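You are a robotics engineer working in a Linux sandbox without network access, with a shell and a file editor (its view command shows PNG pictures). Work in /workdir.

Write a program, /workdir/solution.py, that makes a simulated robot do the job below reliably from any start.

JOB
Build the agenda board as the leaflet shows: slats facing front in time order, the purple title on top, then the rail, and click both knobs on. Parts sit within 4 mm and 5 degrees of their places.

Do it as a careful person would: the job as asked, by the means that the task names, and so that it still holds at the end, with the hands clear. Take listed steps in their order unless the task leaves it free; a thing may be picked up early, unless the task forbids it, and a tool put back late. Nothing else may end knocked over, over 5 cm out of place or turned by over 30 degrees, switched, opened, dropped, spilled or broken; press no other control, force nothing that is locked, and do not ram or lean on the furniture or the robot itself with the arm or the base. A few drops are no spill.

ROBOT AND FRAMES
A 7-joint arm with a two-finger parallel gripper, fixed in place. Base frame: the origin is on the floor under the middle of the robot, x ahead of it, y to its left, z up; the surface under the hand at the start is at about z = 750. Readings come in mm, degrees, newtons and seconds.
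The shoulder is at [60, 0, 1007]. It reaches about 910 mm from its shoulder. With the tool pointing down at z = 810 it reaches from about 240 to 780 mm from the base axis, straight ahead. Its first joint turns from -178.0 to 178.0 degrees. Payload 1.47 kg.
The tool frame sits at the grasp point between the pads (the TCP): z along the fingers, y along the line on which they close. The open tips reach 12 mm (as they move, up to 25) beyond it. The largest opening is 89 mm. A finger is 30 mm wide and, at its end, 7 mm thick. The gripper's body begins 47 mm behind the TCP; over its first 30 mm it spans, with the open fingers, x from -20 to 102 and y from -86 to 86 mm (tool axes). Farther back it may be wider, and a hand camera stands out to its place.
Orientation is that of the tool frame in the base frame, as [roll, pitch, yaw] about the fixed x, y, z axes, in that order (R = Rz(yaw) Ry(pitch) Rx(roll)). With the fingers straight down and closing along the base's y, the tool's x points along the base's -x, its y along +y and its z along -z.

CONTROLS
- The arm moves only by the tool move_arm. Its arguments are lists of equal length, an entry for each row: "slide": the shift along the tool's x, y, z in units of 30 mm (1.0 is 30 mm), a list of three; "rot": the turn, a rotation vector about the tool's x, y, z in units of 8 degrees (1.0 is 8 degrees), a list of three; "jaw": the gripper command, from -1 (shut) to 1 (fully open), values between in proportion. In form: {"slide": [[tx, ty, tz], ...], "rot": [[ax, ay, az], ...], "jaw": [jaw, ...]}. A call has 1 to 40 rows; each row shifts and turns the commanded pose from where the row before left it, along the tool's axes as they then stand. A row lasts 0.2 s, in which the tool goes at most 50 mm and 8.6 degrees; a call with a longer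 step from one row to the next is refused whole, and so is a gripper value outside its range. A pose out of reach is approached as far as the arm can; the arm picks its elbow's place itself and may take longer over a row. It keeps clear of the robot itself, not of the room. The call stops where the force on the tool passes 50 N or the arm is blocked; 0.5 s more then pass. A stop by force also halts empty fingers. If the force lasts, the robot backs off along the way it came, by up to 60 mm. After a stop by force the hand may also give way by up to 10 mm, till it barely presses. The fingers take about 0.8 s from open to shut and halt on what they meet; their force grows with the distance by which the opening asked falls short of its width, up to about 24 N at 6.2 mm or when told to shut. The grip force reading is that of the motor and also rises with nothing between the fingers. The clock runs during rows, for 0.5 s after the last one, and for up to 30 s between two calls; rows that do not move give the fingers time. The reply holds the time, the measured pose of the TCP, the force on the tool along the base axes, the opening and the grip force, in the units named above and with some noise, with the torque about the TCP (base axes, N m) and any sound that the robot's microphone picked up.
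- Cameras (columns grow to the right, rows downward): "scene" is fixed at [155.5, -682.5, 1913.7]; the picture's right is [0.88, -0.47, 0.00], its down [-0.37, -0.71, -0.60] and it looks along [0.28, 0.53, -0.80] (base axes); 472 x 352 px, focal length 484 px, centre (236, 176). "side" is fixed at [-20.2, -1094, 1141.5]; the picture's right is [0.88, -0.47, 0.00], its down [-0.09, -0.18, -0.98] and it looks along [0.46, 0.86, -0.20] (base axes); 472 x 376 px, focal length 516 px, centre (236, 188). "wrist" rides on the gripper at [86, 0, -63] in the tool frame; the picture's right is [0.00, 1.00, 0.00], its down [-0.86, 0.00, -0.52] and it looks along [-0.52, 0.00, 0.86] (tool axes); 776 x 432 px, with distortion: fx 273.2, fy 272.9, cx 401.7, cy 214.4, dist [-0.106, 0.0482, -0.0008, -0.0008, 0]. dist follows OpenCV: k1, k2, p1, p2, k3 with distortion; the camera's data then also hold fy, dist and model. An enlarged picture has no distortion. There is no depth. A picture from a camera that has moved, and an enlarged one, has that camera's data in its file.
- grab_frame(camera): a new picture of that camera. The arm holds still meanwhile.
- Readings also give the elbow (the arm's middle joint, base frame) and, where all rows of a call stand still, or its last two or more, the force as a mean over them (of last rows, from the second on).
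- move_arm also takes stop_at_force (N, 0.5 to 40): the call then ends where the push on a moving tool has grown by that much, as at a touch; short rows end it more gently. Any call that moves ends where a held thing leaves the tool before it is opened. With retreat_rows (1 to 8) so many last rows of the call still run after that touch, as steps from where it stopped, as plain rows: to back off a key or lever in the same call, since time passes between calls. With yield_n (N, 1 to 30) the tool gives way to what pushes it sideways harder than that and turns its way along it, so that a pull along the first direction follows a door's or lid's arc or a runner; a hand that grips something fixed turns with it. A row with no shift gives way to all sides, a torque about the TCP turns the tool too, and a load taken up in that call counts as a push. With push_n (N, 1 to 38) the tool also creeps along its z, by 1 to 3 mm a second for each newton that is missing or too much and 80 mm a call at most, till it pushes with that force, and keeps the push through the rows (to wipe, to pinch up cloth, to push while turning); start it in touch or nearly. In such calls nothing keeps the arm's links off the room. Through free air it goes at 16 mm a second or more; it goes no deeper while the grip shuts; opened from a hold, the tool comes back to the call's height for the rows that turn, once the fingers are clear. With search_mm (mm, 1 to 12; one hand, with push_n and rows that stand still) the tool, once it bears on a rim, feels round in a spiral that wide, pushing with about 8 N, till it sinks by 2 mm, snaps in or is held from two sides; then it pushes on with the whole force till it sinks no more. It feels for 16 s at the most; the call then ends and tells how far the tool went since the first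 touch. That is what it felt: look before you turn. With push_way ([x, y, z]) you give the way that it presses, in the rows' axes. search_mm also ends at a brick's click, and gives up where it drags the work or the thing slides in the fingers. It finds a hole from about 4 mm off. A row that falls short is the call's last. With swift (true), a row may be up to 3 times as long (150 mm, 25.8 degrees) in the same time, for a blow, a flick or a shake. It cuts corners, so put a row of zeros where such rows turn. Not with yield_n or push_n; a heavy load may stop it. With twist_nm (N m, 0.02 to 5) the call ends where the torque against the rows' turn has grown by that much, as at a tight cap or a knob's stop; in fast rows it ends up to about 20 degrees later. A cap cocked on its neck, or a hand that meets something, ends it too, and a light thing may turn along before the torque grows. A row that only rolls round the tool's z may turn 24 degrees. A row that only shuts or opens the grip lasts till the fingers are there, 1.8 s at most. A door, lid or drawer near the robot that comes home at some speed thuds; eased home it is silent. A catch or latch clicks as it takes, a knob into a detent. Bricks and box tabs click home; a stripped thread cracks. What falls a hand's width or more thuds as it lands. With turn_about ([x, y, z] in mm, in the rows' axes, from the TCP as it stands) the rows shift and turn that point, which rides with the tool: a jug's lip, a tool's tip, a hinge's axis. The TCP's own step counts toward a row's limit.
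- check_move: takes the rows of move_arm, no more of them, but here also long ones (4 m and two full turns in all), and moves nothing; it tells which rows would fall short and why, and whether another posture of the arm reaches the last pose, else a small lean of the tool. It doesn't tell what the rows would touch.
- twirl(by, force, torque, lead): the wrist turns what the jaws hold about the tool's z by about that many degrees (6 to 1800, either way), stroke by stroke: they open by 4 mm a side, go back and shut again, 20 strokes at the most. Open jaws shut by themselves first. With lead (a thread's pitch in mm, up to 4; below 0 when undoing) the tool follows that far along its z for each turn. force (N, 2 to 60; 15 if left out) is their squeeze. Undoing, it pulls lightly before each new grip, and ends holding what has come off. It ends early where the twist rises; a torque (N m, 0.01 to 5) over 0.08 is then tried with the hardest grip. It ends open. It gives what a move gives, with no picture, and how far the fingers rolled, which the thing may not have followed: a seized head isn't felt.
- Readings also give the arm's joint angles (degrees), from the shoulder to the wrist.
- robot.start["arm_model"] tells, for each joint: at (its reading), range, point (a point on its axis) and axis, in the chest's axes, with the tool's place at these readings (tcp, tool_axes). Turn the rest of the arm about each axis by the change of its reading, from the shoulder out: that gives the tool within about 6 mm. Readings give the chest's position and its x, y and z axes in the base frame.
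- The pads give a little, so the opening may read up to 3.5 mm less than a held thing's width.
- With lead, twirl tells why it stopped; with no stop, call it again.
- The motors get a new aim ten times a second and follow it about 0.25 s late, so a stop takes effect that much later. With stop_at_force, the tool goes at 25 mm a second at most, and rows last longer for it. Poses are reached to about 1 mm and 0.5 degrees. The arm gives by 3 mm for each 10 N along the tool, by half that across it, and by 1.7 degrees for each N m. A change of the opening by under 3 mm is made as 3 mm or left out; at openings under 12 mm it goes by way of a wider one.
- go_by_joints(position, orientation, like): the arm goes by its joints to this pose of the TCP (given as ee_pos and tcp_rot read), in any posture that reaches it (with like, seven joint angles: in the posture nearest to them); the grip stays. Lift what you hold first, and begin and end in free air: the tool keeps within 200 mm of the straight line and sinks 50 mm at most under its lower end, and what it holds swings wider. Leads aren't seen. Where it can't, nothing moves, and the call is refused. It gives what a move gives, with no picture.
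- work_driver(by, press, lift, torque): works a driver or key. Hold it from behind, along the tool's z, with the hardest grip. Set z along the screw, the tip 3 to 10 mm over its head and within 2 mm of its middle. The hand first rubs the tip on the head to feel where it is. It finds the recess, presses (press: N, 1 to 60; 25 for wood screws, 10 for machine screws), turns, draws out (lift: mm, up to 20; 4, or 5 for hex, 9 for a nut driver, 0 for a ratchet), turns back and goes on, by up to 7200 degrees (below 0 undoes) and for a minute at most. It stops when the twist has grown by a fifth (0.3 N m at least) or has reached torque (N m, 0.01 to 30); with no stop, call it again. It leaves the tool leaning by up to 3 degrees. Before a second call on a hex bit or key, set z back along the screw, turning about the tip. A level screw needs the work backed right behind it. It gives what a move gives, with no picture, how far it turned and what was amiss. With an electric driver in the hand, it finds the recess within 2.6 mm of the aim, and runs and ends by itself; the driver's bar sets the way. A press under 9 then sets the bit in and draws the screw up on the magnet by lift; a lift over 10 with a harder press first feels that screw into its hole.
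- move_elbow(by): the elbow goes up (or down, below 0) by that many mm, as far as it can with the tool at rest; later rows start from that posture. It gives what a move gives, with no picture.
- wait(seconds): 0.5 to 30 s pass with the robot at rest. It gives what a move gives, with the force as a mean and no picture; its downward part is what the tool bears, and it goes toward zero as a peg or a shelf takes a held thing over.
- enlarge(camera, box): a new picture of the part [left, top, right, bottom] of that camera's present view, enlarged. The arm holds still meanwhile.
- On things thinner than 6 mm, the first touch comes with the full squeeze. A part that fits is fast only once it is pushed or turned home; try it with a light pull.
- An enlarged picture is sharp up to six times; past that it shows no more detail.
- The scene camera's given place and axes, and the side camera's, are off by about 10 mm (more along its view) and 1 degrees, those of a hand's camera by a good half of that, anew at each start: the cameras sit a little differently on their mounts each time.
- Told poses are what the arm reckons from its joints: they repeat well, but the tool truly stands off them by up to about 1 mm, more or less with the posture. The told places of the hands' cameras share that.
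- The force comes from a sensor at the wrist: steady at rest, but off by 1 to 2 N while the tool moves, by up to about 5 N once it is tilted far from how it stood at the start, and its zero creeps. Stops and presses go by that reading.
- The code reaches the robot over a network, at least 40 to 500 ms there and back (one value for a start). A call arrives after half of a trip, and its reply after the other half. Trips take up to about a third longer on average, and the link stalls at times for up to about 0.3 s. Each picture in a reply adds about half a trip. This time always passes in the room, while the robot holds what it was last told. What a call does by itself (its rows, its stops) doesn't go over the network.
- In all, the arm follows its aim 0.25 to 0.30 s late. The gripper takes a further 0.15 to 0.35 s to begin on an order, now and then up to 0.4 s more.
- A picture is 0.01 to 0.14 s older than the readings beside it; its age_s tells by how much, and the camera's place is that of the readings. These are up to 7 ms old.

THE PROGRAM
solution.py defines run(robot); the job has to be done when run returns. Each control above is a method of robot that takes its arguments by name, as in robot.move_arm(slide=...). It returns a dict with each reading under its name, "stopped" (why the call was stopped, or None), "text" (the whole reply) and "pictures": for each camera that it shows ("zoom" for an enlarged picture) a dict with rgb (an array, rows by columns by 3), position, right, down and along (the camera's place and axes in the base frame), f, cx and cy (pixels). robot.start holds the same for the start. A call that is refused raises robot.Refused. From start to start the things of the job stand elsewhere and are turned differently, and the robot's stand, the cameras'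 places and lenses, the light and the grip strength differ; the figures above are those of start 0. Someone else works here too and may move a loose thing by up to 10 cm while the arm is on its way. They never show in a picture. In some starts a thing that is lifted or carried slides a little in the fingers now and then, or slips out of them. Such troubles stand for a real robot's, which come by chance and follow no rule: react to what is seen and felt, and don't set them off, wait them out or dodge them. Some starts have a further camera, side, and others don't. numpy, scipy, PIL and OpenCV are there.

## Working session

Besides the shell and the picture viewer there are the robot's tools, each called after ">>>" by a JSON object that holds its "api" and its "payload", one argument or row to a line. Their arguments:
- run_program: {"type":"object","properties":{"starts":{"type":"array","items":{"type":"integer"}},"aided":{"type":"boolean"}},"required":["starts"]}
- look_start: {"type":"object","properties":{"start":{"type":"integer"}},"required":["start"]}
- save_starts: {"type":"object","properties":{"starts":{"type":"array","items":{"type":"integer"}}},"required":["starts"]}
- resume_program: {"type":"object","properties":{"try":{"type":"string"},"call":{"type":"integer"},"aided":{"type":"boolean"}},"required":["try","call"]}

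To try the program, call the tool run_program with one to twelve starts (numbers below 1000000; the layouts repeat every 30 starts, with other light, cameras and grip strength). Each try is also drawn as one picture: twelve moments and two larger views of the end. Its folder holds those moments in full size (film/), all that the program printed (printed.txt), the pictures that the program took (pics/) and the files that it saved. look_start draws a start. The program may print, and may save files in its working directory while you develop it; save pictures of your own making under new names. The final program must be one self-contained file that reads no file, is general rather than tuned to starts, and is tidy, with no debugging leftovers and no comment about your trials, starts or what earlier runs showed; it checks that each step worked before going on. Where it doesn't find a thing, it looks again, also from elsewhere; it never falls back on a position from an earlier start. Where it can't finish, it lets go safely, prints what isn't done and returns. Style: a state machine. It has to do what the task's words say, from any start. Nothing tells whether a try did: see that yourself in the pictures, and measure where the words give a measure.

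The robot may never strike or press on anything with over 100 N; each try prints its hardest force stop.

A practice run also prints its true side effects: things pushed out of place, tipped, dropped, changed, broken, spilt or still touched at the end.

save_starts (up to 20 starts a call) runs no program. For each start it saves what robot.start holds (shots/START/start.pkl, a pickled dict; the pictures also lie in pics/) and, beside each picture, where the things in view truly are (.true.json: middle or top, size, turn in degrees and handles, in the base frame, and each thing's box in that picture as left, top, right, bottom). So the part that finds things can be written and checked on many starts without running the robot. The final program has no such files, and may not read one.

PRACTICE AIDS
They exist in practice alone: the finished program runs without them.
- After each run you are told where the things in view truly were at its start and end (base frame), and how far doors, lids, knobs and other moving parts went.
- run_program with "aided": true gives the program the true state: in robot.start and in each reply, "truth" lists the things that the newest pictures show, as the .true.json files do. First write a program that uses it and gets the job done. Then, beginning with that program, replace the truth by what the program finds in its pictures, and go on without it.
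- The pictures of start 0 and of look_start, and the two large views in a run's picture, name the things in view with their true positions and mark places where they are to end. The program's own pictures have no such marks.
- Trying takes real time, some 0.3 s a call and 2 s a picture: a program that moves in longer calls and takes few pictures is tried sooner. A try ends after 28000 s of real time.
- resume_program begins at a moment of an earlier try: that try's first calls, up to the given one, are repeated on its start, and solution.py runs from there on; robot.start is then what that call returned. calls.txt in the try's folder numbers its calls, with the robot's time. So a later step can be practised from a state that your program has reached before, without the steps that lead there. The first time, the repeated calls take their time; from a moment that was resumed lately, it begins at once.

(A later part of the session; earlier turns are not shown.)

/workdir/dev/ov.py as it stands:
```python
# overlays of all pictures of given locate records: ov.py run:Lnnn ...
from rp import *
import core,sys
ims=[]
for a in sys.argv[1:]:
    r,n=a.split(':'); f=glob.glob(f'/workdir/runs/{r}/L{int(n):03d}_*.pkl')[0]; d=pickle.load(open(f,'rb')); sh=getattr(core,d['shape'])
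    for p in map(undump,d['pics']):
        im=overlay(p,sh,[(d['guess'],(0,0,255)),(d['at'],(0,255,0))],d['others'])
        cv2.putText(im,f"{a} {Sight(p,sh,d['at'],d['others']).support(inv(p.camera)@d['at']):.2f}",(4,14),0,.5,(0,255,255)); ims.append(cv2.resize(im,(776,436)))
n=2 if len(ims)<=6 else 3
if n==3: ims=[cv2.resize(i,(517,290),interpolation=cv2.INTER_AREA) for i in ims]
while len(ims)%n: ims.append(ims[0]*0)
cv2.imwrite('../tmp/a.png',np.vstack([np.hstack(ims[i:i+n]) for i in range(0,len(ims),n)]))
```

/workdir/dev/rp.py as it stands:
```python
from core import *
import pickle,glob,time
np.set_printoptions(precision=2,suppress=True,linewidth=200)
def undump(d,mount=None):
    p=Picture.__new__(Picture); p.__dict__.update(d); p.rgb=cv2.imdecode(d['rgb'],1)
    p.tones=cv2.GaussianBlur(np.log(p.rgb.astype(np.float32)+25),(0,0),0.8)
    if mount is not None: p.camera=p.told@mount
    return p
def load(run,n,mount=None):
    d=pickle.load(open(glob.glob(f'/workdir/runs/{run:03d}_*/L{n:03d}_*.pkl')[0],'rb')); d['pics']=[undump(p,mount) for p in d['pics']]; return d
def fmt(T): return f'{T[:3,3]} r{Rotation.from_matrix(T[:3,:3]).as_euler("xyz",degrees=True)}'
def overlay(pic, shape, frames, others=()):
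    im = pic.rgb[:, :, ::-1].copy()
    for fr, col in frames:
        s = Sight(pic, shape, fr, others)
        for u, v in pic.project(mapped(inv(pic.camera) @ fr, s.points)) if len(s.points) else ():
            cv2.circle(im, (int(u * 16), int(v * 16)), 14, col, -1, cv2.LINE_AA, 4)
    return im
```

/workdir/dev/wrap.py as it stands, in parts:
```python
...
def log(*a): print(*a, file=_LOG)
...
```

>>> {"api": "run_program", "payload": {
  "starts": [17,8,5,18,15,19,14,9,2,21],
  "aided": true
}}

```text
start 17: the program ran to its end; ended at 574 s after 310 calls; force stops 0; side effects: none; picture: runs/014_start17/film.png
truly, at the start (base frame, mm): agenda plinth middle [503.0, 157.0, 768.0], turned -172.0 degrees; grooved post middle [613.0, -106.0, 864.0], turned -91.0 degrees; grooved post middle [612.0, -166.0, 864.0], turned 89.0 degrees; blue slat middle [600.0, 416.0, 768.0], turned -55.0 degrees; teal slat middle [684.0, 475.0, 768.0], turned -55.0 degrees; green slat middle [544.0, 377.0, 768.0], turned -55.0 degrees; yellow slat middle [628.0, 436.0, 768.0], turned -55.0 degrees; orange slat middle [516.0, 358.0, 768.0], turned -55.0 degrees; red slat middle [656.0, 455.0, 768.0], turned -55.0 degrees; purple slat middle [572.0, 397.0, 768.0], turned -55.0 degrees; top rail middle [518.0, -88.0, 768.0], turned -81.0 degrees; black knob middle [677.0, -75.0, 763.0], turned 79.0 degrees; black knob middle [684.0, -227.0, 763.0], turned 26.0 degrees; rail rest middle [518.0, -88.0, 757.0], turned -81.0 degrees
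truly, at the end (base frame, mm): agenda plinth middle [503.0, 157.0, 768.0], turned -172.0 degrees; grooved post middle [398.0, 142.0, 866.0], turned 8.0 degrees; grooved post middle [608.0, 172.0, 866.0], turned -172.0 degrees; blue slat middle [502.0, 157.0, 798.0], turned -172.0 degrees; teal slat middle [503.0, 157.0, 822.0], turned -172.0 degrees; green slat middle [503.0, 157.0, 846.0], turned -172.0 degrees; yellow slat middle [503.0, 157.0, 870.0], turned -172.0 degrees; orange slat middle [503.0, 157.0, 894.0], turned -172.0 degrees; red slat middle [503.0, 157.0, 918.0], turned -172.0 degrees; purple slat middle [503.0, 157.0, 942.0], turned -172.0 degrees; top rail middle [504.0, 157.0, 959.0], turned 8.0 degrees; black knob middle [394.0, 142.0, 976.0], turned 105.0 degrees; black knob middle [612.0, 173.0, 976.0], turned 49.0 degrees
INSERT: the knob stopped short of its place
PICK: the knob is no longer there
FIND: the knob was not found
The agenda board is built.

start 8: the program ran to its end; ended at 706 s after 380 calls; force stops 0; side effects: none; picture: runs/014_start8/film.png
truly, at the start (base frame, mm): agenda plinth middle [520.0, 138.0, 768.0], turned 18.0 degrees; grooved post middle [660.0, -36.0, 864.0], turned -74.0 degrees; grooved post middle [676.0, -94.0, 864.0], turned 106.0 degrees; blue slat middle [538.0, 456.0, 768.0], turned -92.0 degrees; teal slat middle [640.0, 452.0, 768.0], turned -92.0 degrees; green slat middle [470.0, 458.0, 768.0], turned -92.0 degrees; yellow slat middle [572.0, 455.0, 768.0], turned -92.0 degrees; orange slat middle [436.0, 459.0, 768.0], turned -92.0 degrees; red slat middle [606.0, 453.0, 768.0], turned -92.0 degrees; purple slat middle [504.0, 457.0, 768.0], turned -92.0 degrees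; top rail middle [504.0, -145.0, 768.0], turned -105.0 degrees; black knob middle [629.0, -161.0, 763.0], turned 114.0 degrees; black knob middle [685.0, -230.0, 763.0], turned -168.0 degrees; rail rest middle [504.0, -145.0, 757.0], turned -105.0 degrees; post block middle [668.0, -65.0, 768.0], turned -74.0 degrees; red plug middle [598.0, -335.0, 756.0], turned -90.0 degrees
truly, at the end (base frame, mm): agenda plinth middle [520.0, 138.0, 768.0], turned 18.0 degrees; grooved post middle [419.0, 106.0, 866.0], turned 17.0 degrees; grooved post middle [622.0, 170.0, 866.0], turned -162.0 degrees; blue slat middle [521.0, 138.0, 798.0], turned 17.0 degrees; teal slat middle [521.0, 138.0, 822.0], turned 17.0 degrees; green slat middle [521.0, 138.0, 846.0], turned 17.0 degrees; yellow slat middle [521.0, 138.0, 870.0], turned 17.0 degrees; orange slat middle [521.0, 138.0, 894.0], turned 17.0 degrees; red slat middle [521.0, 138.0, 918.0], turned 17.0 degrees; purple slat middle [521.0, 138.0, 942.0], turned 17.0 degrees; top rail middle [520.0, 138.0, 959.0], turned 17.0 degrees; black knob middle [626.0, 171.0, 976.0], turned 101.0 degrees; black knob middle [414.0, 105.0, 976.0], turned -136.0 degrees; rail rest middle [504.0, -145.0, 757.0], turned -105.0 degrees; post block middle [668.0, -65.0, 768.0], turned -74.0 degrees
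STUDY: the plinth was not found
The agenda board is built.

start 5: the program ran to its end; ended at 678 s after 331 calls; force stops 0; side effects: none; picture: runs/014_start5/film.png
truly, at the start (base frame, mm): agenda plinth middle [483.0, 118.0, 768.0], turned 134.0 degrees; grooved post middle [683.0, -11.0, 864.0], turned -55.0 degrees; grooved post middle [717.0, -60.0, 864.0], turned 125.0 degrees; blue slat middle [618.0, 388.0, 768.0], turned -90.0 degrees; teal slat middle [720.0, 388.0, 768.0], turned -90.0 degrees; green slat middle [550.0, 388.0, 768.0], turned -90.0 degrees; yellow slat middle [652.0, 388.0, 768.0], turned -90.0 degrees; orange slat middle [516.0, 388.0, 768.0], turned -90.0 degrees; red slat middle [686.0, 388.0, 768.0], turned -90.0 degrees; purple slat middle [584.0, 388.0, 768.0], turned -90.0 degrees; top rail middle [524.0, -188.0, 768.0], turned -113.0 degrees; black knob middle [775.0, -135.0, 763.0], turned -8.0 degrees; black knob middle [708.0, -223.0, 763.0], turned 102.0 degrees; rail rest middle [524.0, -188.0, 757.0], turned -113.0 degrees
truly, at the end (base frame, mm): agenda plinth middle [483.0, 118.0, 768.0], turned 134.0 degrees; grooved post middle [409.0, 195.0, 866.0], turned -46.0 degrees; grooved post middle [556.0, 41.0, 866.0], turned 134.0 degrees; blue slat middle [484.0, 118.0, 798.0], turned 134.0 degrees; teal slat middle [484.0, 118.0, 822.0], turned 134.0 degrees; green slat middle [482.0, 119.0, 846.0], turned 134.0 degrees; yellow slat middle [483.0, 118.0, 870.0], turned 134.0 degrees; orange slat middle [483.0, 118.0, 894.0], turned 133.0 degrees; red slat middle [482.0, 118.0, 918.0], turned 133.0 degrees; purple slat middle [483.0, 118.0, 942.0], turned 134.0 degrees; top rail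 middle [484.0, 118.0, 959.0], turned 134.0 degrees; black knob middle [407.0, 198.0, 976.0], turned -39.0 degrees; black knob middle [559.0, 38.0, 976.0], turned 71.0 degrees; slat rack middle [621.0, 388.0, 757.0], turned -90.0 degrees
INSERT: the post stopped short of its place
PICK: the knob is no longer there
FIND: the knob was not found
The agenda board is built.

start 18: the program ran to its end; ended at 798 s after 403 calls; force stops 0; side effects: none; picture: runs/014_start18/film.png
truly, at the start (base frame, mm): agenda plinth middle [616.0, 261.0, 768.0], turned -12.0 degrees; grooved post middle [749.0, 10.0, 864.0], turned -85.0 degrees; grooved post middle [755.0, -50.0, 864.0], turned 95.0 degrees; blue slat middle [500.0, 484.0, 768.0], turned -84.0 degrees; teal slat middle [601.0, 494.0, 768.0], turned -84.0 degrees; green slat middle [432.0, 478.0, 768.0], turned -84.0 degrees; yellow slat middle [533.0, 488.0, 768.0], turned -84.0 degrees; orange slat middle [398.0, 474.0, 768.0], turned -84.0 degrees; red slat middle [567.0, 491.0, 768.0], turned -84.0 degrees; purple slat middle [466.0, 481.0, 768.0], turned -84.0 degrees; top rail middle [483.0, -17.0, 768.0], turned -74.0 degrees; black knob middle [580.0, -8.0, 763.0], turned 122.0 degrees; black knob middle [543.0, -195.0, 763.0], turned 124.0 degrees; rail rest middle [483.0, -17.0, 757.0], turned -74.0 degrees
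truly, at the end (base frame, mm): agenda plinth middle [616.0, 261.0, 768.0], turned -12.0 degrees; grooved post middle [513.0, 282.0, 866.0], turned -12.0 degrees; grooved post middle [720.0, 239.0, 866.0], turned 168.0 degrees; blue slat middle [617.0, 261.0, 798.0], turned -12.0 degrees; teal slat middle [617.0, 261.0, 822.0], turned -12.0 degrees; green slat middle [617.0, 261.0, 846.0], turned -12.0 degrees; yellow slat middle [617.0, 261.0, 870.0], turned -12.0 degrees; orange slat middle [617.0, 260.0, 894.0], turned -12.0 degrees; red slat middle [617.0, 261.0, 918.0], turned -12.0 degrees; purple slat middle [617.0, 261.0, 942.0], turned -12.0 degrees; top rail middle [616.0, 260.0, 959.0], turned -12.0 degrees; black knob middle [724.0, 238.0, 976.0], turned 140.0 degrees; black knob middle [325.0, -37.0, 763.0], turned -39.0 degrees; slat rack middle [502.0, 485.0, 757.0], turned -84.0 degrees; rail rest middle [483.0, -17.0, 757.0], turned -74.0 degrees
CARRY: the arm was stopped on its way
FIND: the knob was not found
PICK: the fingers missed the knob
PICK: the fingers missed the knob
PICK: the knob is no longer there
PICK: the knob is no longer there
PICK: the fingers missed the knob
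PICK: the fingers missed the knob
INSERT: the knob was stopped above its place
INSERT: the knob stopped short of its place
SET_DOWN: there is no free spot on the table
Not done: knob

start 15: the program ran to its end; ended at 495 s after 305 calls; force stops 0; side effects: none; picture: runs/014_start15/film.png
truly, at the start (base frame, mm): agenda plinth middle [475.0, 38.0, 768.0], turned -175.0 degrees; grooved post middle [683.0, -101.0, 864.0], turned -104.0 degrees; grooved post middle [668.0, -159.0, 864.0], turned 76.0 degrees; blue slat middle [644.0, 281.0, 768.0], turned -97.0 degrees; teal slat middle [745.0, 270.0, 768.0], turned -97.0 degrees; green slat middle [576.0, 289.0, 768.0], turned -97.0 degrees; yellow slat middle [678.0, 277.0, 768.0], turned -97.0 degrees; orange slat middle [543.0, 293.0, 768.0], turned -97.0 degrees; red slat middle [712.0, 273.0, 768.0], turned -97.0 degrees; purple slat middle [610.0, 285.0, 768.0], turned -97.0 degrees; top rail middle [527.0, -316.0, 768.0], turned -102.0 degrees; black knob middle [740.0, -290.0, 763.0], turned 72.0 degrees; black knob middle [623.0, -252.0, 763.0], turned 102.0 degrees; rail rest middle [527.0, -316.0, 757.0], turned -102.0 degrees; post block middle [675.0, -130.0, 768.0], turned -104.0 degrees
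truly, at the end (base frame, mm): agenda plinth middle [475.0, 38.0, 768.0], turned -175.0 degrees; grooved post middle [581.0, 48.0, 866.0], turned -175.0 degrees; grooved post middle [369.0, 29.0, 866.0], turned 5.0 degrees; blue slat middle [476.0, 38.0, 798.0], turned -175.0 degrees; teal slat middle [476.0, 38.0, 822.0], turned -175.0 degrees; green slat middle [475.0, 38.0, 846.0], turned -175.0 degrees; yellow slat middle [475.0, 38.0, 870.0], turned -175.0 degrees; orange slat middle [476.0, 38.0, 894.0], turned -175.0 degrees; red slat middle [476.0, 38.0, 918.0], turned -175.0 degrees; purple slat middle [476.0, 38.0, 942.0], turned -175.0 degrees; top rail middle [475.0, 37.0, 959.0], turned 5.0 degrees; black knob middle [585.0, 48.0, 976.0], turned 107.0 degrees; black knob middle [365.0, 28.0, 976.0], turned 122.0 degrees
STUDY: the plinth was not found
INSERT: the red stopped short of its place
INSERT: the slat did not enter the grooves
The agenda board is built.

start 19: the program ran to its end; ended at 310 s after 153 calls; force stops 0; side effects: none; picture: runs/014_start19/film.png
truly, at the start (base frame, mm): agenda plinth middle [545.0, 36.0, 768.0], turned -5.0 degrees; grooved post middle [739.0, -172.0, 864.0], turned -118.0 degrees; grooved post middle [710.0, -225.0, 864.0], turned 62.0 degrees; blue slat middle [549.0, 307.0, 768.0], turned -107.0 degrees; teal slat middle [646.0, 277.0, 768.0], turned -107.0 degrees; green slat middle [484.0, 327.0, 768.0], turned -107.0 degrees; yellow slat middle [581.0, 297.0, 768.0], turned -107.0 degrees; orange slat middle [451.0, 337.0, 768.0], turned -107.0 degrees; red slat middle [614.0, 287.0, 768.0], turned -107.0 degrees; purple slat middle [516.0, 317.0, 768.0], turned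 -107.0 degrees; top rail middle [514.0, -294.0, 768.0], turned -64.0 degrees; black knob middle [614.0, -249.0, 763.0], turned 21.0 degrees; black knob middle [780.0, -349.0, 763.0], turned 60.0 degrees; rail rest middle [514.0, -294.0, 757.0], turned -64.0 degrees; red plug middle [598.0, -485.0, 756.0], turned -90.0 degrees; post block middle [725.0, -199.0, 768.0], turned -118.0 degrees
truly, at the end (base frame, mm): agenda plinth middle [545.0, 36.0, 768.0], turned -5.0 degrees; grooved post middle [651.0, 26.0, 866.0], turned 175.0 degrees; grooved post middle [440.0, 46.0, 866.0], turned -5.0 degrees; blue slat middle [573.0, 155.0, 752.0], turned 13.0 degrees; teal slat middle [646.0, 277.0, 768.0], turned -107.0 degrees; green slat middle [484.0, 327.0, 768.0], turned -107.0 degrees; yellow slat middle [581.0, 297.0, 768.0], turned -107.0 degrees; orange slat middle [451.0, 337.0, 768.0], turned -107.0 degrees; red slat middle [614.0, 287.0, 768.0], turned -107.0 degrees; purple slat middle [516.0, 317.0, 768.0], turned -107.0 degrees; top rail middle [514.0, -294.0, 768.0], turned -64.0 degrees; black knob middle [614.0, -249.0, 763.0], turned 21.0 degrees; black knob middle [780.0, -349.0, 763.0], turned 60.0 degrees; slat rack middle [549.0, 307.0, 757.0], turned -107.0 degrees; agenda board leaflet middle [867.0, 176.0, 883.0], turned -80.0 degrees
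INSERT: the slat did not enter the grooves
CHECK: the blue is not in its place
FIND: the blue was not found
FIND: the blue was not found
FIND: the blue was not found
FIND: the blue was not found
FIND: the blue was not found
FIND: the blue was not found
Not done: blue, teal, green, yellow, orange, red, purple, rail, knob, knob

start 14: the program ran to its end; ended at 631 s after 324 calls; force stops 0; side effects: none; picture: runs/014_start14/film.png
truly, at the start (base frame, mm): agenda plinth middle [507.0, 232.0, 768.0], turned 61.0 degrees; grooved post middle [720.0, 10.0, 864.0], turned -84.0 degrees; grooved post middle [726.0, -49.0, 864.0], turned 96.0 degrees; blue slat middle [492.0, 528.0, 768.0], turned -88.0 degrees; teal slat middle [594.0, 532.0, 768.0], turned -88.0 degrees; green slat middle [424.0, 525.0, 768.0], turned -88.0 degrees; yellow slat middle [526.0, 529.0, 768.0], turned -88.0 degrees; orange slat middle [390.0, 523.0, 768.0], turned -88.0 degrees; red slat middle [560.0, 531.0, 768.0], turned -88.0 degrees; purple slat middle [458.0, 526.0, 768.0], turned -88.0 degrees; top rail middle [559.0, -108.0, 768.0], turned -93.0 degrees; black knob middle [695.0, -121.0, 763.0], turned -66.0 degrees; black knob middle [691.0, -213.0, 763.0], turned 100.0 degrees; slat rack middle [492.0, 528.0, 757.0], turned -88.0 degrees
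truly, at the end (base frame, mm): agenda plinth middle [507.0, 232.0, 768.0], turned 61.0 degrees; grooved post middle [456.0, 139.0, 866.0], turned 61.0 degrees; grooved post middle [558.0, 325.0, 866.0], turned -119.0 degrees; blue slat middle [508.0, 233.0, 798.0], turned 61.0 degrees; teal slat middle [507.0, 232.0, 822.0], turned 61.0 degrees; green slat middle [507.0, 232.0, 846.0], turned 61.0 degrees; yellow slat middle [508.0, 232.0, 870.0], turned 61.0 degrees; orange slat middle [508.0, 232.0, 894.0], turned 61.0 degrees; red slat middle [507.0, 232.0, 918.0], turned 61.0 degrees; purple slat middle [507.0, 232.0, 942.0], turned 61.0 degrees; top rail middle [507.0, 231.0, 959.0], turned 61.0 degrees; black knob middle [560.0, 328.0, 976.0], turned 70.0 degrees; black knob middle [454.0, 136.0, 976.0], turned 176.0 degrees; rail rest middle [559.0, -108.0, 757.0], turned -93.0 degrees; post block middle [723.0, -20.0, 768.0], turned -84.0 degrees
INSERT: the knob stopped short of its place
INSERT: the knob stopped short of its place
INSERT: the knob stopped short of its place
The agenda board is built.

start 9: the program ran to its end; ended at 709 s after 364 calls; force stops 0; side effects: none; picture: runs/014_start9/film.png
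truly, at the start (base frame, mm): agenda plinth middle [423.0, 35.0, 768.0], turned -161.0 degrees; grooved post middle [632.0, 3.0, 864.0], turned -61.0 degrees; grooved post middle [661.0, -49.0, 864.0], turned 119.0 degrees; blue slat middle [558.0, 377.0, 768.0], turned -78.0 degrees; teal slat middle [658.0, 398.0, 768.0], turned -78.0 degrees; green slat middle [491.0, 364.0, 768.0], turned -78.0 degrees; yellow slat middle [591.0, 384.0, 768.0], turned -78.0 degrees; orange slat middle [458.0, 357.0, 768.0], turned -78.0 degrees; red slat middle [624.0, 391.0, 768.0], turned -78.0 degrees; purple slat middle [524.0, 370.0, 768.0], turned -78.0 degrees; top rail middle [548.0, -266.0, 768.0], turned -91.0 degrees; black knob middle [695.0, -249.0, 763.0], turned 80.0 degrees; black knob middle [765.0, -204.0, 763.0], turned 102.0 degrees; slat rack middle [558.0, 377.0, 757.0], turned -78.0 degrees
truly, at the end (base frame, mm): agenda plinth middle [423.0, 35.0, 768.0], turned -161.0 degrees; grooved post middle [323.0, 0.0, 866.0], turned 19.0 degrees; grooved post middle [523.0, 69.0, 866.0], turned -161.0 degrees; blue slat middle [423.0, 35.0, 798.0], turned -161.0 degrees; teal slat middle [423.0, 35.0, 822.0], turned -161.0 degrees; green slat middle [424.0, 35.0, 846.0], turned -161.0 degrees; yellow slat middle [424.0, 35.0, 870.0], turned -161.0 degrees; orange slat middle [424.0, 35.0, 894.0], turned -161.0 degrees; red slat middle [424.0, 35.0, 918.0], turned -161.0 degrees; purple slat middle [424.0, 35.0, 942.0], turned -161.0 degrees; top rail middle [423.0, 36.0, 959.0], turned 19.0 degrees; black knob middle [360.0, -250.0, 763.0], turned -173.0 degrees; black knob middle [501.0, 61.0, 975.0], turned 126.0 degrees; post block middle [646.0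, -23.0, 768.0], turned -61.0 degrees; slat rack middle [559.0, 378.0, 757.0], turned -78.0 degrees; agenda board leaflet middle [876.0, 179.0, 883.0], turned -89.0 degrees
INSERT: the knob did not click
INSERT: the knob did not click
INSERT: the knob did not click
INSERT: the knob did not click
INSERT: the knob did not click
SET_DOWN: the knob stopped short of its place
INSERT: the knob did not click
INSERT: the knob did not click
SET_DOWN: there is no free spot on the table
Not done: knob, knob

start 2: the program ran to its end; ended at 521 s after 288 calls; force stops 0; side effects: none; picture: runs/014_start2/film.png
truly, at the start (base frame, mm): agenda plinth middle [621.0, 288.0, 768.0], turned -177.0 degrees; grooved post middle [661.0, 163.0, 864.0], turned -54.0 degrees; grooved post middle [696.0, 115.0, 864.0], turned 126.0 degrees; blue slat middle [473.0, 511.0, 768.0], turned -113.0 degrees; teal slat middle [566.0, 471.0, 768.0], turned -113.0 degrees; green slat middle [410.0, 538.0, 768.0], turned -113.0 degrees; yellow slat middle [504.0, 497.0, 768.0], turned -113.0 degrees; orange slat middle [379.0, 551.0, 768.0], turned -113.0 degrees; red slat middle [535.0, 484.0, 768.0], turned -113.0 degrees; purple slat middle [441.0, 524.0, 768.0], turned -113.0 degrees; top rail middle [576.0, 19.0, 768.0], turned -90.0 degrees; black knob middle [682.0, 9.0, 763.0], turned 89.0 degrees; black knob middle [735.0, -103.0, 763.0], turned -110.0 degrees; rail rest middle [576.0, 19.0, 757.0], turned -90.0 degrees; post block middle [679.0, 139.0, 768.0], turned -54.0 degrees; red plug middle [598.0, -185.0, 756.0], turned -90.0 degrees
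truly, at the end (base frame, mm): agenda plinth middle [621.0, 288.0, 768.0], turned -177.0 degrees; grooved post middle [515.0, 282.0, 866.0], turned 3.0 degrees; grooved post middle [726.0, 294.0, 866.0], turned -177.0 degrees; blue slat middle [620.0, 288.0, 798.0], turned -177.0 degrees; teal slat middle [621.0, 288.0, 822.0], turned -177.0 degrees; green slat middle [621.0, 289.0, 846.0], turned -177.0 degrees; yellow slat middle [621.0, 288.0, 870.0], turned -177.0 degrees; orange slat middle [621.0, 289.0, 894.0], turned -177.0 degrees; red slat middle [621.0, 289.0, 918.0], turned -177.0 degrees; purple slat middle [621.0, 288.0, 942.0], turned -177.0 degrees; top rail middle [620.0, 288.0, 959.0], turned -177.0 degrees; black knob middle [730.0, 295.0, 976.0], turned 92.0 degrees; black knob middle [511.0, 282.0, 976.0], turned -47.0 degrees; slat rack middle [472.0, 511.0, 757.0], turned -113.0 degrees; post block middle [679.0, 139.0, 768.0], turned -54.0 degrees; rail rest middle [576.0, 19.0, 757.0], turned -90.0 degrees
The agenda board is built.

start 21: the program ran to its end; ended at 592 s after 338 calls; force stops 0; side effects: none; picture: runs/014_start21/film.png
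truly, at the start (base frame, mm): agenda plinth middle [677.0, 113.0, 768.0], turned 165.0 degrees; grooved post middle [709.0, -90.0, 864.0], turned -111.0 degrees; grooved post middle [688.0, -146.0, 864.0], turned 69.0 degrees; blue slat middle [589.0, 363.0, 768.0], turned -96.0 degrees; teal slat middle [690.0, 352.0, 768.0], turned -96.0 degrees; green slat middle [521.0, 371.0, 768.0], turned -96.0 degrees; yellow slat middle [623.0, 359.0, 768.0], turned -96.0 degrees; orange slat middle [488.0, 374.0, 768.0], turned -96.0 degrees; red slat middle [657.0, 356.0, 768.0], turned -96.0 degrees; purple slat middle [555.0, 367.0, 768.0], turned -96.0 degrees; top rail middle [533.0, -108.0, 768.0], turned -120.0 degrees; black knob middle [797.0, -216.0, 763.0], turned -35.0 degrees; black knob middle [724.0, -296.0, 763.0], turned 26.0 degrees; rail rest middle [533.0, -108.0, 757.0], turned -120.0 degrees; post block middle [699.0, -118.0, 768.0], turned -111.0 degrees
truly, at the end (base frame, mm): agenda plinth middle [677.0, 113.0, 768.0], turned 165.0 degrees; grooved post middle [780.0, 86.0, 866.0], turned 165.0 degrees; grooved post middle [574.0, 140.0, 866.0], turned -15.0 degrees; blue slat middle [677.0, 113.0, 798.0], turned 165.0 degrees; teal slat middle [678.0, 113.0, 822.0], turned 165.0 degrees; green slat middle [678.0, 113.0, 846.0], turned 165.0 degrees; yellow slat middle [678.0, 113.0, 870.0], turned 165.0 degrees; orange slat middle [678.0, 113.0, 894.0], turned 165.0 degrees; red slat middle [678.0, 113.0, 918.0], turned 165.0 degrees; purple slat middle [678.0, 113.0, 942.0], turned 165.0 degrees; top rail middle [676.0, 113.0, 959.0], turned 165.0 degrees; black knob middle [569.0, 142.0, 976.0], turned -35.0 degrees; black knob middle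 [784.0, 85.0, 976.0], turned 71.0 degrees; slat rack middle [589.0, 363.0, 757.0], turned -96.0 degrees; rail rest middle [533.0, -108.0, 757.0], turned -120.0 degrees
GAUGE: the knob doesn't show in the hand
FIND: the knob was not found
The agenda board is built.
```

```bash
cd /workdir/dev; cat > scan.py <<'E'
# per run: low supports, big in-hand shifts, troubles, stops
import sys,glob,re
for pat in sys.argv[1:]:
  for f in sorted(glob.glob(f'/workdir/runs/{pat}/log.txt'),key=lambda f:int(re.findall(r'start(\d+)',f)[0])):
    st='';out=[];el=0;last=None
    for l in open(f):
        if l.startswith('=='): st=' '.join(l.split()[1:3])
        m=re.match(r'  (L\d+)_(\w+) sup ([\d.]+) d \[(.*?)\] r \[(.*?)\]',l)
        if m:
            d=[float(x) for x in m[4].split()]; r=[float(x) for x in m[5].split()]; s=st.split()[0]
            if float(m[3])<.6 and s not in('FIND','STUDY'): out.append(f'{st}:{m[1]}={m[3]}')
            elif s not in('FIND','STUDY') and (max(map(abs,d))>3.5 or max(map(abs,r))>3): out.append(f'{st}:{m[1]} d{[round(x) for x in d]} r{[round(x) for x in r]}'.replace(', ',','))
        if l.startswith('!!'): out.append('!!'+l[10:].strip()[:44])
        if 'left the tool' in l or 'passed its limit' in l or 'blocked' in l or 'thud' in l: out.append(st+':'+l.split()[0]+l[l.rfind(']')+1:].rstrip()[:50])
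        if ' move0 ' in l: el+=1
        if 'direct False' in l: out.append(st+' hop')
        if 'Traceback' in l: out.append('CRASH')
    print(f.split('/')[-2],f'elbow{el}',' | '.join(out[:22]))
E
python3 scan.py '014*'
```

```text
014_start2 elbow5 GAUGE knob:L080 d[-4,0,2] r[0,7,0] | INSERT knob:L082 d[-4,0,3] r[0,7,0]
014_start5 elbow13 !!INSERT the post stopped short of its place | PICK teal:L032=0.56 | PICK knob:L076=0.08 | !!PICK the knob is no longer there | !!FIND the knob was not found
014_start8 elbow6 !!STUDY the plinth was not found | GAUGE blue:L031 d[4,0,8] r[0,-2,0] | GAUGE blue:L036 d[3,0,7] r[0,-2,0] | PLAN teal hop | GAUGE teal:L048 d[2,0,5] r[0,0,0] | INSERT teal:L050 d[-1,0,-9] r[0,-3,0] | GAUGE green:L056 d[1,0,4] r[0,0,0] | PLAN yellow hop | GAUGE yellow:L064 d[4,0,6] r[0,-2,0] | PLAN red hop | GAUGE red:L080 d[1,0,4] r[0,0,0] | GAUGE red:L086 d[1,0,5] r[0,0,0] | GAUGE purple:L093 d[4,1,7] r[0,-2,0] | GAUGE knob:L106=0.44 | INSERT knob:L109=0.54
014_start9 elbow10 CHECK blue:L027=0.42 | PICK teal:L030=0.59 | GAUGE knob:L077=0.51 | GAUGE knob:L078=0.51 | INSERT knob:L079=0.31 | INSERT knob:L080 d[-4,1,10] r[0,-9,0] | !!INSERT the knob did not click | GAUGE knob:L083 d[9,0,-15] r[0,-3,0] | INSERT knob:L085 d[8,0,-17] r[0,0,0] | INSERT knob:L086 d[-4,-1,0] r[0,0,0] | !!INSERT the knob did not click | GAUGE knob:L088 d[4,0,-1] r[0,-6,0] | !!INSERT the knob did not click | GAUGE knob:L092 d[11,0,-11] r[0,-12,0] | INSERT knob:L097=0.32 | INSERT knob:L098 d[0,1,5] r[0,-13,0] | !!INSERT the knob did not click | GAUGE knob:L101 d[4,0,-6] r[0,8,0] | INSERT knob:L103 d[5,0,-6] r[0,-13,0] | !!INSERT the knob did not click | GAUGE knob:L105=0.48 | GAUGE knob:L106 d[3,0,-15] r[0,-10,0]
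014_start14 elbow4 INSERT post:L012=0.59 | GAUGE yellow:L042=0.31 | INSERT knob:L076 d[4,0,1] r[0,-14,0] | !!INSERT the knob stopped short of its place | !!INSERT the knob stopped short of its place | !!INSERT the knob stopped short of its place | GAUGE knob:L087=0.59 | GAUGE knob:L095 d[-5,-1,2] r[0,6,0] | INSERT knob:L097 d[2,0,-1] r[0,-4,0]
014_start15 elbow2 !!STUDY the plinth was not found | GAUGE red:L057=0.47 | GAUGE red:L058 d[2,0,7] r[0,-4,0] | !!INSERT the red stopped short of its place | GAUGE red:L062 d[0,0,5] r[0,-3,0] | INSERT purple:L070 d[4,0,0] r[0,0,0] | !!INSERT the slat did not enter the grooves | CHECK purple:L074 d[-5,0,0] r[0,0,0] | INSERT rail:L079 d[-2,0,0] r[0,4,0]
014_start17 elbow6 INSERT post:L012=0.55 | CHECK blue:L029=0.44 | CHECK blue:L030=0.49 | !!INSERT the knob stopped short of its place | PICK knob:L084=0.00 | !!PICK the knob is no longer there | !!FIND the knob was not found | INSERT knob:L091 d[-5,0,4] r[0,4,0]
014_start18 elbow7 PLAN teal hop | PLAN red hop | GAUGE purple:L068 d[1,-1,7] r[0,-4,0] | GAUGE knob:L081=0.56 | GAUGE knob:L082 d[-4,-1,2] r[0,7,0] | CARRY knob:#289 thud stopped in row 11: the held thing left the t | !!CARRY the arm was stopped on its way | GAUGE knob:L086=0.55 | GAUGE knob:L087 d[-4,-1,2] r[0,7,0] | !!FIND the knob was not found | !!PICK the fingers missed the knob | !!PICK the fingers missed the knob | !!PICK the knob is no longer there | !!PICK the knob is no longer there | PICK knob:L102=0.58 | !!PICK the fingers missed the knob | !!PICK the fingers missed the knob | GAUGE knob:L107=0.45 | INSERT knob:L109=0.51 | INSERT knob:L110 d[6,0,-6] r[0,-9,0] | !!INSERT the knob was stopped above its place | GAUGE knob:L112=0.00
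014_start19 elbow3 INSERT post:L017=0.46 | INSERT post:L018=0.46 | GAUGE blue:L025 d[-2,0,6] r[0,-1,0] | INSERT blue:#76  stopped in row 10: the held thing left the tool; | !!INSERT the slat did not enter the grooves | CHECK blue:L028=0.35 | CHECK blue:L029 d[5,1,0] r[0,0,-1] | CHECK blue:L030=0.35 | !!CHECK the blue is not in its place | !!FIND the blue was not found | !!FIND the blue was not found | !!FIND the blue was not found | !!FIND the blue was not found | !!FIND the blue was not found | !!FIND the blue was not found
014_start21 elbow8 INSERT post:L011=0.53 | INSERT post:L012 d[-4,0,9] r[0,5,0] | GAUGE blue:L025 d[2,-1,5] r[0,-2,0] | GAUGE blue:L030 d[2,-1,5] r[0,-1,0] | INSERT orange:L057 d[-3,0,-2] r[0,4,0] | INSERT orange:L058 d[-4,0,-7] r[0,4,0] | CHECK red:L067 d[4,0,0] r[0,0,0] | GAUGE knob:L083=0.37 | GAUGE knob:L084=0.46 | !!GAUGE the knob doesn't show in the hand | GAUGE knob:L087=0.52 | GAUGE knob:L088=0.48 | INSERT knob:L089=0.37 | INSERT knob:L090 d[-5,0,5] r[0,8,0] | !!FIND the knob was not found | GAUGE knob:L098=0.33 | GAUGE knob:L099=0.58 | INSERT knob:L100=0.37 | INSERT knob:L101=0.53
```

```bash
cd /workdir/runs; cat > ../dev/lg.sh <<'E'
#!/bin/bash
# lg.sh run from_regex nlines
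grep -A${3:-30} -m1 -E "$2" /workdir/runs/$1/log.txt | sed -E 's/ j\[[^]]*\] e\[[^]]*\]//; s/  +/ /g; s/, /,/g; s/\[ /[/g; s/ [0-9.]+s$//' | grep -v -E "^ route" | cut -c1-${4:-150}
E
chmod +x ../dev/lg.sh; ../dev/lg.sh 014_start19 '== PICK blue' 42; echo; ../dev/lg.sh 014_start18 '#28[3-4] ' 24
```

```text
== PICK blue call 61 real 119
 #62 115.8 move1 [399.9,315.0,1039.8] [179.9,-26.9,42.6] F[-0.2,0.0,-0.2] w18.2 
 #63 120.5 move20 [546.9,301.1,823.5] [-180.0,-20.0,-107.1] F[-0.2,0.4,0.3] w18.2 
 #64 enlarge [316,66,446,306] (436,776,3) f481.2
 L023_SLAT sup 0.89 d [0.86 0.54 0.02] r [-0.02 0. -0.01] at [549.11 307.2 755.82] r[0.03 0. -107. ]
 contrast 1.0
 #65 123.1 move8 4 [547.1,300.2,788.7] [-180.0,-20.1,-106.9] F[-0.2,0.4,0.1] w18.2 
 #66 124.5 move1 [546.9,300.4,789.1] [-180.0,-20.1,-107.0] F[-0.5,0.4,0.1] w5.0 
 #67 126.6 move7 12 [547.0,300.2,823.3] [-180.0,-20.0,-106.9] F[0.2,0.6,-0.6] w4.3 
 truth blue slat (549.0,306.0,784.0) -107.0 3
== GAUGE blue call 67 real 126
 #68 enlarge [310,10,439,361] (436,776,3) f323.9
 L024_SLAT sup 0.68 d [-2.45 -0.2 1.05] r [0.03 -2.06 -0.04] at [550.6 310.13 789.42] r[-0.05 2.09 -106.9 ]
 L025_SLAT sup 0.74 d [-1.74 -0.39 6.41] r [0.04 -0.82 -0.11] at [550.37 308.71 783.88] r[-0.04 0.86 -106.83]
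 #69 128.0 move1 [547.1,300.3,827.4] [-180.0,-20.0,-106.9] F[0.2,0.4,-0.4] w4.3 
 truth blue slat (549.0,306.0,788.0) -107.0 3
== CARRY blue call 69 real 128
 #70 131.3 move13 [555.1,106.4,1017.5] [-179.8,-22.1,-5.2] F[0.0,0.4,-0.3] w4.0 
 truth blue slat (550.0,106.0,978.0) -5.0 5
 #71 132.3 move2 [555.0,37.1,1017.0] [-179.9,-22.1,-5.3] F[0.1,0.5,-0.2] w4.0 
 truth blue slat (549.0,37.0,978.0) -5.0 5
== INSERT blue call 71 real 131
 #72 enlarge [319,48,448,145] (436,776,3) f1152.1
 truth blue slat (549.0,36.0,978.0) -5.0 5
 #73 enlarge [308,48,437,345] (436,776,3) f385.7
 L026_SLAT sup 0.90 d [1.16 0.05 1.79] r [0.15 -1.09 -0.07] at [546.59 37.69 981.42] r[0.24 1.24 -5.19]
 L027_POST sup 0.87 d [0.63 0.2 0.72] r [-0.17 0.01 -0.03] at [651.74 26.81 758.07] r[0.17 -0. 174.82]
 #74 134.0 move1 [555.0,36.7,1020.1] [-179.9,-22.1,-5.3] F[0.4,0.2,-0.1] w4.0 
 truth blue slat (549.0,36.0,981.0) -5.0 5
 #75 135.4 move4 4 [555.0,36.2,1001.7] [179.8,-19.2,-5.2] F[0.2,0.4,-0.2] w4.0 
 truth blue slat (547.0,36.0,962.0) -5.0 3
 #76 138.1 move14 3.5 [556.8,36.2,986.6] [179.8,-21.1,-5.3] F[0.2,0.4,-0.1] w0.0 stopped in row 10: the held thing left the tool; the commanded pose i
 truth blue slat (574.0,152.0,757.0) 13.0 89
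!! TROUBLE INSERT the slat did not enter the grooves
== RECOVER blue call 76 real 138
 #77 139.5 move1 [556.8,36.2,986.6] [179.7,-21.1,-5.2] F[0.4,0.2,0.1] w18.2 
 truth blue slat (573.0,155.0,752.0) 13.0 90
 #78 140.6 move2 [556.0,36.0,1014.6] [179.7,-21.1,-5.2] F[0.3,0.3,0.0] w18.2 
 #79 141.4 move1 [556.4,36.1,1016.8] [179.7,-21.2,-5.2] F[0.1,0.2,0.0] w18.2 
== CHECK blue call 79 real 140
 #80 143.3 move1 [556.4,36.1,1016.7] [179.7,-21.1,-5.2] F[0.2,0.3,0.0] w88.8 

 #283 enlarge [344,223,474,295] (436,776,3) f1604.2
 L080_KNOB sup 0.89 d [-1.49 -2.12 -0.12] r [0.04 -0.07 -0. ] at [542.38 -193.94 749.84] r[0.03 -0.08 -45. ]
 contrast 0.48
 #284 556.8 move10 4 [542.6,-194.1,782.4] [179.8,-20.0,-44.7] F[0.0,0.5,-0.2] w42.4 
 #285 559.0 move1 [541.9,-194.3,782.0] [179.8,-20.0,-45.0] F[-0.1,0.4,-0.3] w24.3 
 truth black knob (543.0,-194.0,763.0) 124.0 0
 #286 561.8 move10 12 [541.6,-193.6,826.8] [179.8,-19.9,-45.0] F[-0.3,0.4,-0.3] w24.3 
 truth black knob (543.0,-194.0,808.0) 124.0 0
== GAUGE knob call 286 real 487
 #287 enlarge [347,235,476,353] (436,776,3) f969.4
 L081_KNOB sup 0.56 d [2.05 -0.97 -2.38] r [-0.03 -2.48 0. ] at [543.14 -193.43 797.09] r[-0.22 2.28 -45.11]
 L082_KNOB sup 0.82 d [-3.92 -0.81 1.7 ] r [0.01 6.81 -0. ] at [542.5 -192.98 793.22] r[-0.17 -7.01 -45.11]
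== CARRY knob call 287 real 489
 #288 563.8 move2 [541.0,-194.1,876.5] [179.9,-19.8,-45.0] F[0.0,0.4,-0.3] w24.3 
 truth black knob (542.0,-195.0,858.0) 124.0 0
 #289 567.0 move12 [682.6,182.5,1000.5] [179.9,-13.8,11.3] F[-0.3,0.5,-0.1] w0.0 thud stopped in row 11: the held thing left the tool; the commanded p
 truth black knob (713.0,84.0,763.0) 74.0 95
!! TROUBLE CARRY the arm was stopped on its way
== RECOVER knob call 289 real 492
 #290 568.6 move1 [682.6,182.5,1000.5] [179.9,-13.9,11.3] F[-0.2,0.5,-0.1] w41.6 
 truth black knob (659.0,3.0,763.0) 44.0 95
 #291 569.8 move2 [682.7,182.3,1032.0] [179.9,-13.8,11.4] F[-0.2,0.3,-0.4] w41.6 
 truth black knob (658.0,2.0,763.0) 48.0 95
== FIND knob call 291 real 493
```

```bash
cd /workdir/dev; cat > slips.py <<'E'
# true in-hand changes: tool-to-part offset along each held period
import sys,glob,re,numpy as np
from scipy.spatial.transform import Rotation as R
for pat in sys.argv[1:]:
  for f in sorted(glob.glob(f'/workdir/runs/{pat}/log.txt'),key=lambda f:int(re.findall(r'start(\d+)',f)[0])):
    known={};st=nm='';ref=None;out=[];picks=0;T=None;w=99;t0=0;ev=[]
    for l in open(f):
        if l.startswith('=='): p=l.split(); st,nm=p[1],p[2]
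        m=re.match(r'   #(\d+) ([\d.]+) \w+ +[\d.]* \[(.*?)\] \[(.*?)\] F\[.*?\] w([\d.]+)',l)
        if m:
            T=(np.array(eval(m[3])),R.from_euler('xyz',eval(m[4]),degrees=True)); wn=float(m[5]); n=m[1]; t=float(m[2])
            if st=='PICK' and 'move1 ' in l and 1.5<wn<w-8 and wn<27 and w<50:
                picks+=1; c=[v for v in known.get(nm,[]) ]; c=min(c[-6:],key=lambda v:np.linalg.norm(v-T[0])) if c else None
                ref=None if c is None else T[1].inv().apply(c-T[0]); t0=t; w0=wn; z0=T[0][2]
            elif 'left the tool' in l: out.append(f'OUT {nm}/{st}#{n} pick{picks} {t-t0:.1f}s h{T[0][2]-z0:.0f}'); ref=None
            elif wn>w+5: ref=None
            w=wn
        m=re.match(r'     truth (.*) \((.*)\) (\S+) (\S+)',l)
        if m:
            k=[x for x in m[1].split() if x in('post','knob','rail','blue','teal','green','yellow','orange','red','purple')]
            if not k: continue
            c=np.array(eval(m[2])); known.setdefault(k[0],[]).append(c)
            if ref is not None and k[0]==nm:
                o=T[1].inv().apply(c-T[0])
                if 4<np.linalg.norm(o-ref)<45: out.append(f'slide {nm}/{st}#{n} pick{picks} {t-t0:.1f}s h{T[0][2]-z0:.0f} {T[1].apply(o-ref).round()} tilt{m[4]} w{w0}>{w}'); ref=o
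    print(f.split('/')[-2],picks,' | '.join(out[:5]))
E
python3 slips.py '012*' '013*' '014*'
```

```text
012_start2 0 
012_start3 5 
012_start4 11 
012_start6 1 
012_start7 7 
012_start9 0 
013_start3 12 
013_start6 12 
013_start7 12 
013_start9 0 
013_start11 12 
013_start12 12 
013_start13 12 
013_start14 0 
013_start15 6 OUT yellow/PICK#124 pick6 1.9s h34
013_start19 2 
014_start2 12 
014_start5 12 slide knob/INSERT#303 pick11 22.0s h206 [1. 0. 7.] tilt2 w24.3>24.3
014_start8 16 slide blue/PICK#103 pick4 0.0s h0 [-0.  1. -6.] tilt1 w5.2>5.2 | slide teal/PICK#145 pick6 0.0s h0 [  2.   0. -34.] tilt0 w4.8>4.8 | slide yellow/PICK#209 pick9 0.0s h0 [-1.  0. -4.] tilt0 w4.8>4.8 | slide red/PICK#277 pick12 0.0s h0 [  1.   0. -36.] tilt1 w4.8>4.8
014_start9 12 slide knob/INSERT#256 pick11 23.1s h193 [ 1. -1. 18.] tilt92 w24.7>23.9
014_start14 13 
014_start15 12 slide red/PICK#185 pick8 2.0s h34 [  0.   1. -15.] tilt3 w4.9>4.9 | slide purple/INSERT#233 pick9 16.6s h210 [-1.  1. -4.] tilt2 w5.1>4.9
014_start17 12 
014_start18 15 slide teal/PICK#105 pick5 0.0s h0 [ -1.  -2. -36.] tilt0 w4.8>4.8 | slide red/PICK#213 pick10 2.2s h34 [ -1.  -2. -35.] tilt0 w4.8>4.8 | slide purple/PICK#239 pick11 2.2s h35 [ -0.  -0. -13.] tilt1 w4.8>5.1 | OUT knob/CARRY#289 pick13 8.0s h218 | slide knob/PICK#386 pick15 0.0s h0 [-2.  5. -1.] tilt89 w25.9>25.9
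014_start19 3 slide blue/PICK#67 pick3 2.1s h34 [ -0.  -1. -18.] tilt3 w5.0>4.3 | OUT blue/INSERT#76 pick3 13.6s h198
014_start21 14 slide blue/PICK#84 pick4 2.2s h34 [  1.  -1. -40.] tilt0 w4.9>4.9
```

```bash
cd /workdir/dev; python3 ov.py 014_start18:81 014_start21:83 014_start14:76 014_start9:77 014_start9:80 014_start5:76 014_start17:84 014_start21:98 014_start8:106; ./lg.sh 014_start9 '== INSERT knob' 22 130; ./lg.sh 014_start5 'L075_' 5;  ./lg.sh 014_start5 'L076_' 1
```

```text
== INSERT knob call 248 real 398
 #249 enlarge [361,194,490,334] (436,776,3) f826.6
 truth black knob (499.0,63.0,994.0) 115.0 1
 L079_KNOB sup 0.31 d [0.64 0.12 -0.16] r [0. -1.02 -0. ] at [498.66 61.86 982.04] r[-0.05 0.87 19.18]
 L080_KNOB sup 0.90 d [-3.9 0.75 9.74] r [-0.01 -9.02 -0. ] at [490.37 58.3 972.53] r[-0.07 8.87 19.18]
 L081_POST sup 0.88 d [-0.11 -0.26 0.06] r [0. -0. 0.] at [522.75 68.68 757.53] r[-0. 0. -160.89]
 #250 422.0 move1 [499.3,62.2,1025.8] [-179.9,-19.4,19.1] F[1.2,-0.1,1.4] w24.7 
 truth black knob (499.0,62.0,1006.0) 115.0 1
 #251 424.5 move9 4 [528.0,71.4,1020.0] [179.9,-28.4,19.2] F[1.6,-0.1,1.9] w24.7 
 truth black knob (531.0,73.0,1000.0) 115.0 8
 #252 425.6 move2 [528.3,72.2,1020.0] [179.9,-28.4,19.3] F[1.4,-0.1,2.0] w24.7 
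 truth black knob (531.0,74.0,1000.0) 115.0 8
 #253 427.4 move4 5 [529.3,73.1,1007.7] [179.7,-28.7,19.3] F[1.4,-0.2,2.7] w24.7 stopped in row 4: the force on the tool changed b
 truth top rail (422.0,36.0,959.0) 19.0 0
 truth black knob (532.0,74.0,988.0) 115.0 9
 #254 430.5 move12 19 [532.3,73.3,998.2] [179.7,-29.6,19.4] F[5.2,1.9,17.4] w24.7 
 truth grooved post (321.0,-1.0,866.0) 19.0 1
 truth grooved post (521.0,68.0,866.0) -161.0 2
 truth teal slat (422.0,34.0,822.0) -161.0 0
 truth yellow slat (421.0,33.0,870.0) -161.0 0
 truth orange slat (420.0,34.0,894.0) -161.0 0
 truth red slat (419.0,33.0,918.0) -161.0 0
 truth purple slat (419.0,33.0,942.0) -161.0 0
 L075_KNOB sup 0.83 d [4.39 -2.13 -0.04] r [0. -0. 0.] at [710.39 -222.13 749.96] r[0. -0. -0.]
 contrast 1.0
== PLAN knob call 270 real 480
 grasp [0. 0. 32.12] r[180. -20. 0.] lean 0.0 direct True
== PICK knob call 270 real 482
 #271 556.1 move1 [590.1,-181.5,1037.0] [179.9,-30.2,-19.0] F[-0.3,-0.2,-0.3] w41.9 
 L076_KNOB sup 0.08 d [0.09 0.42 -0. ] r [-0. 0. -0.] at [710.58 -221.75 749.96] r[0. -0. -15.]
 contrast 0.03
```

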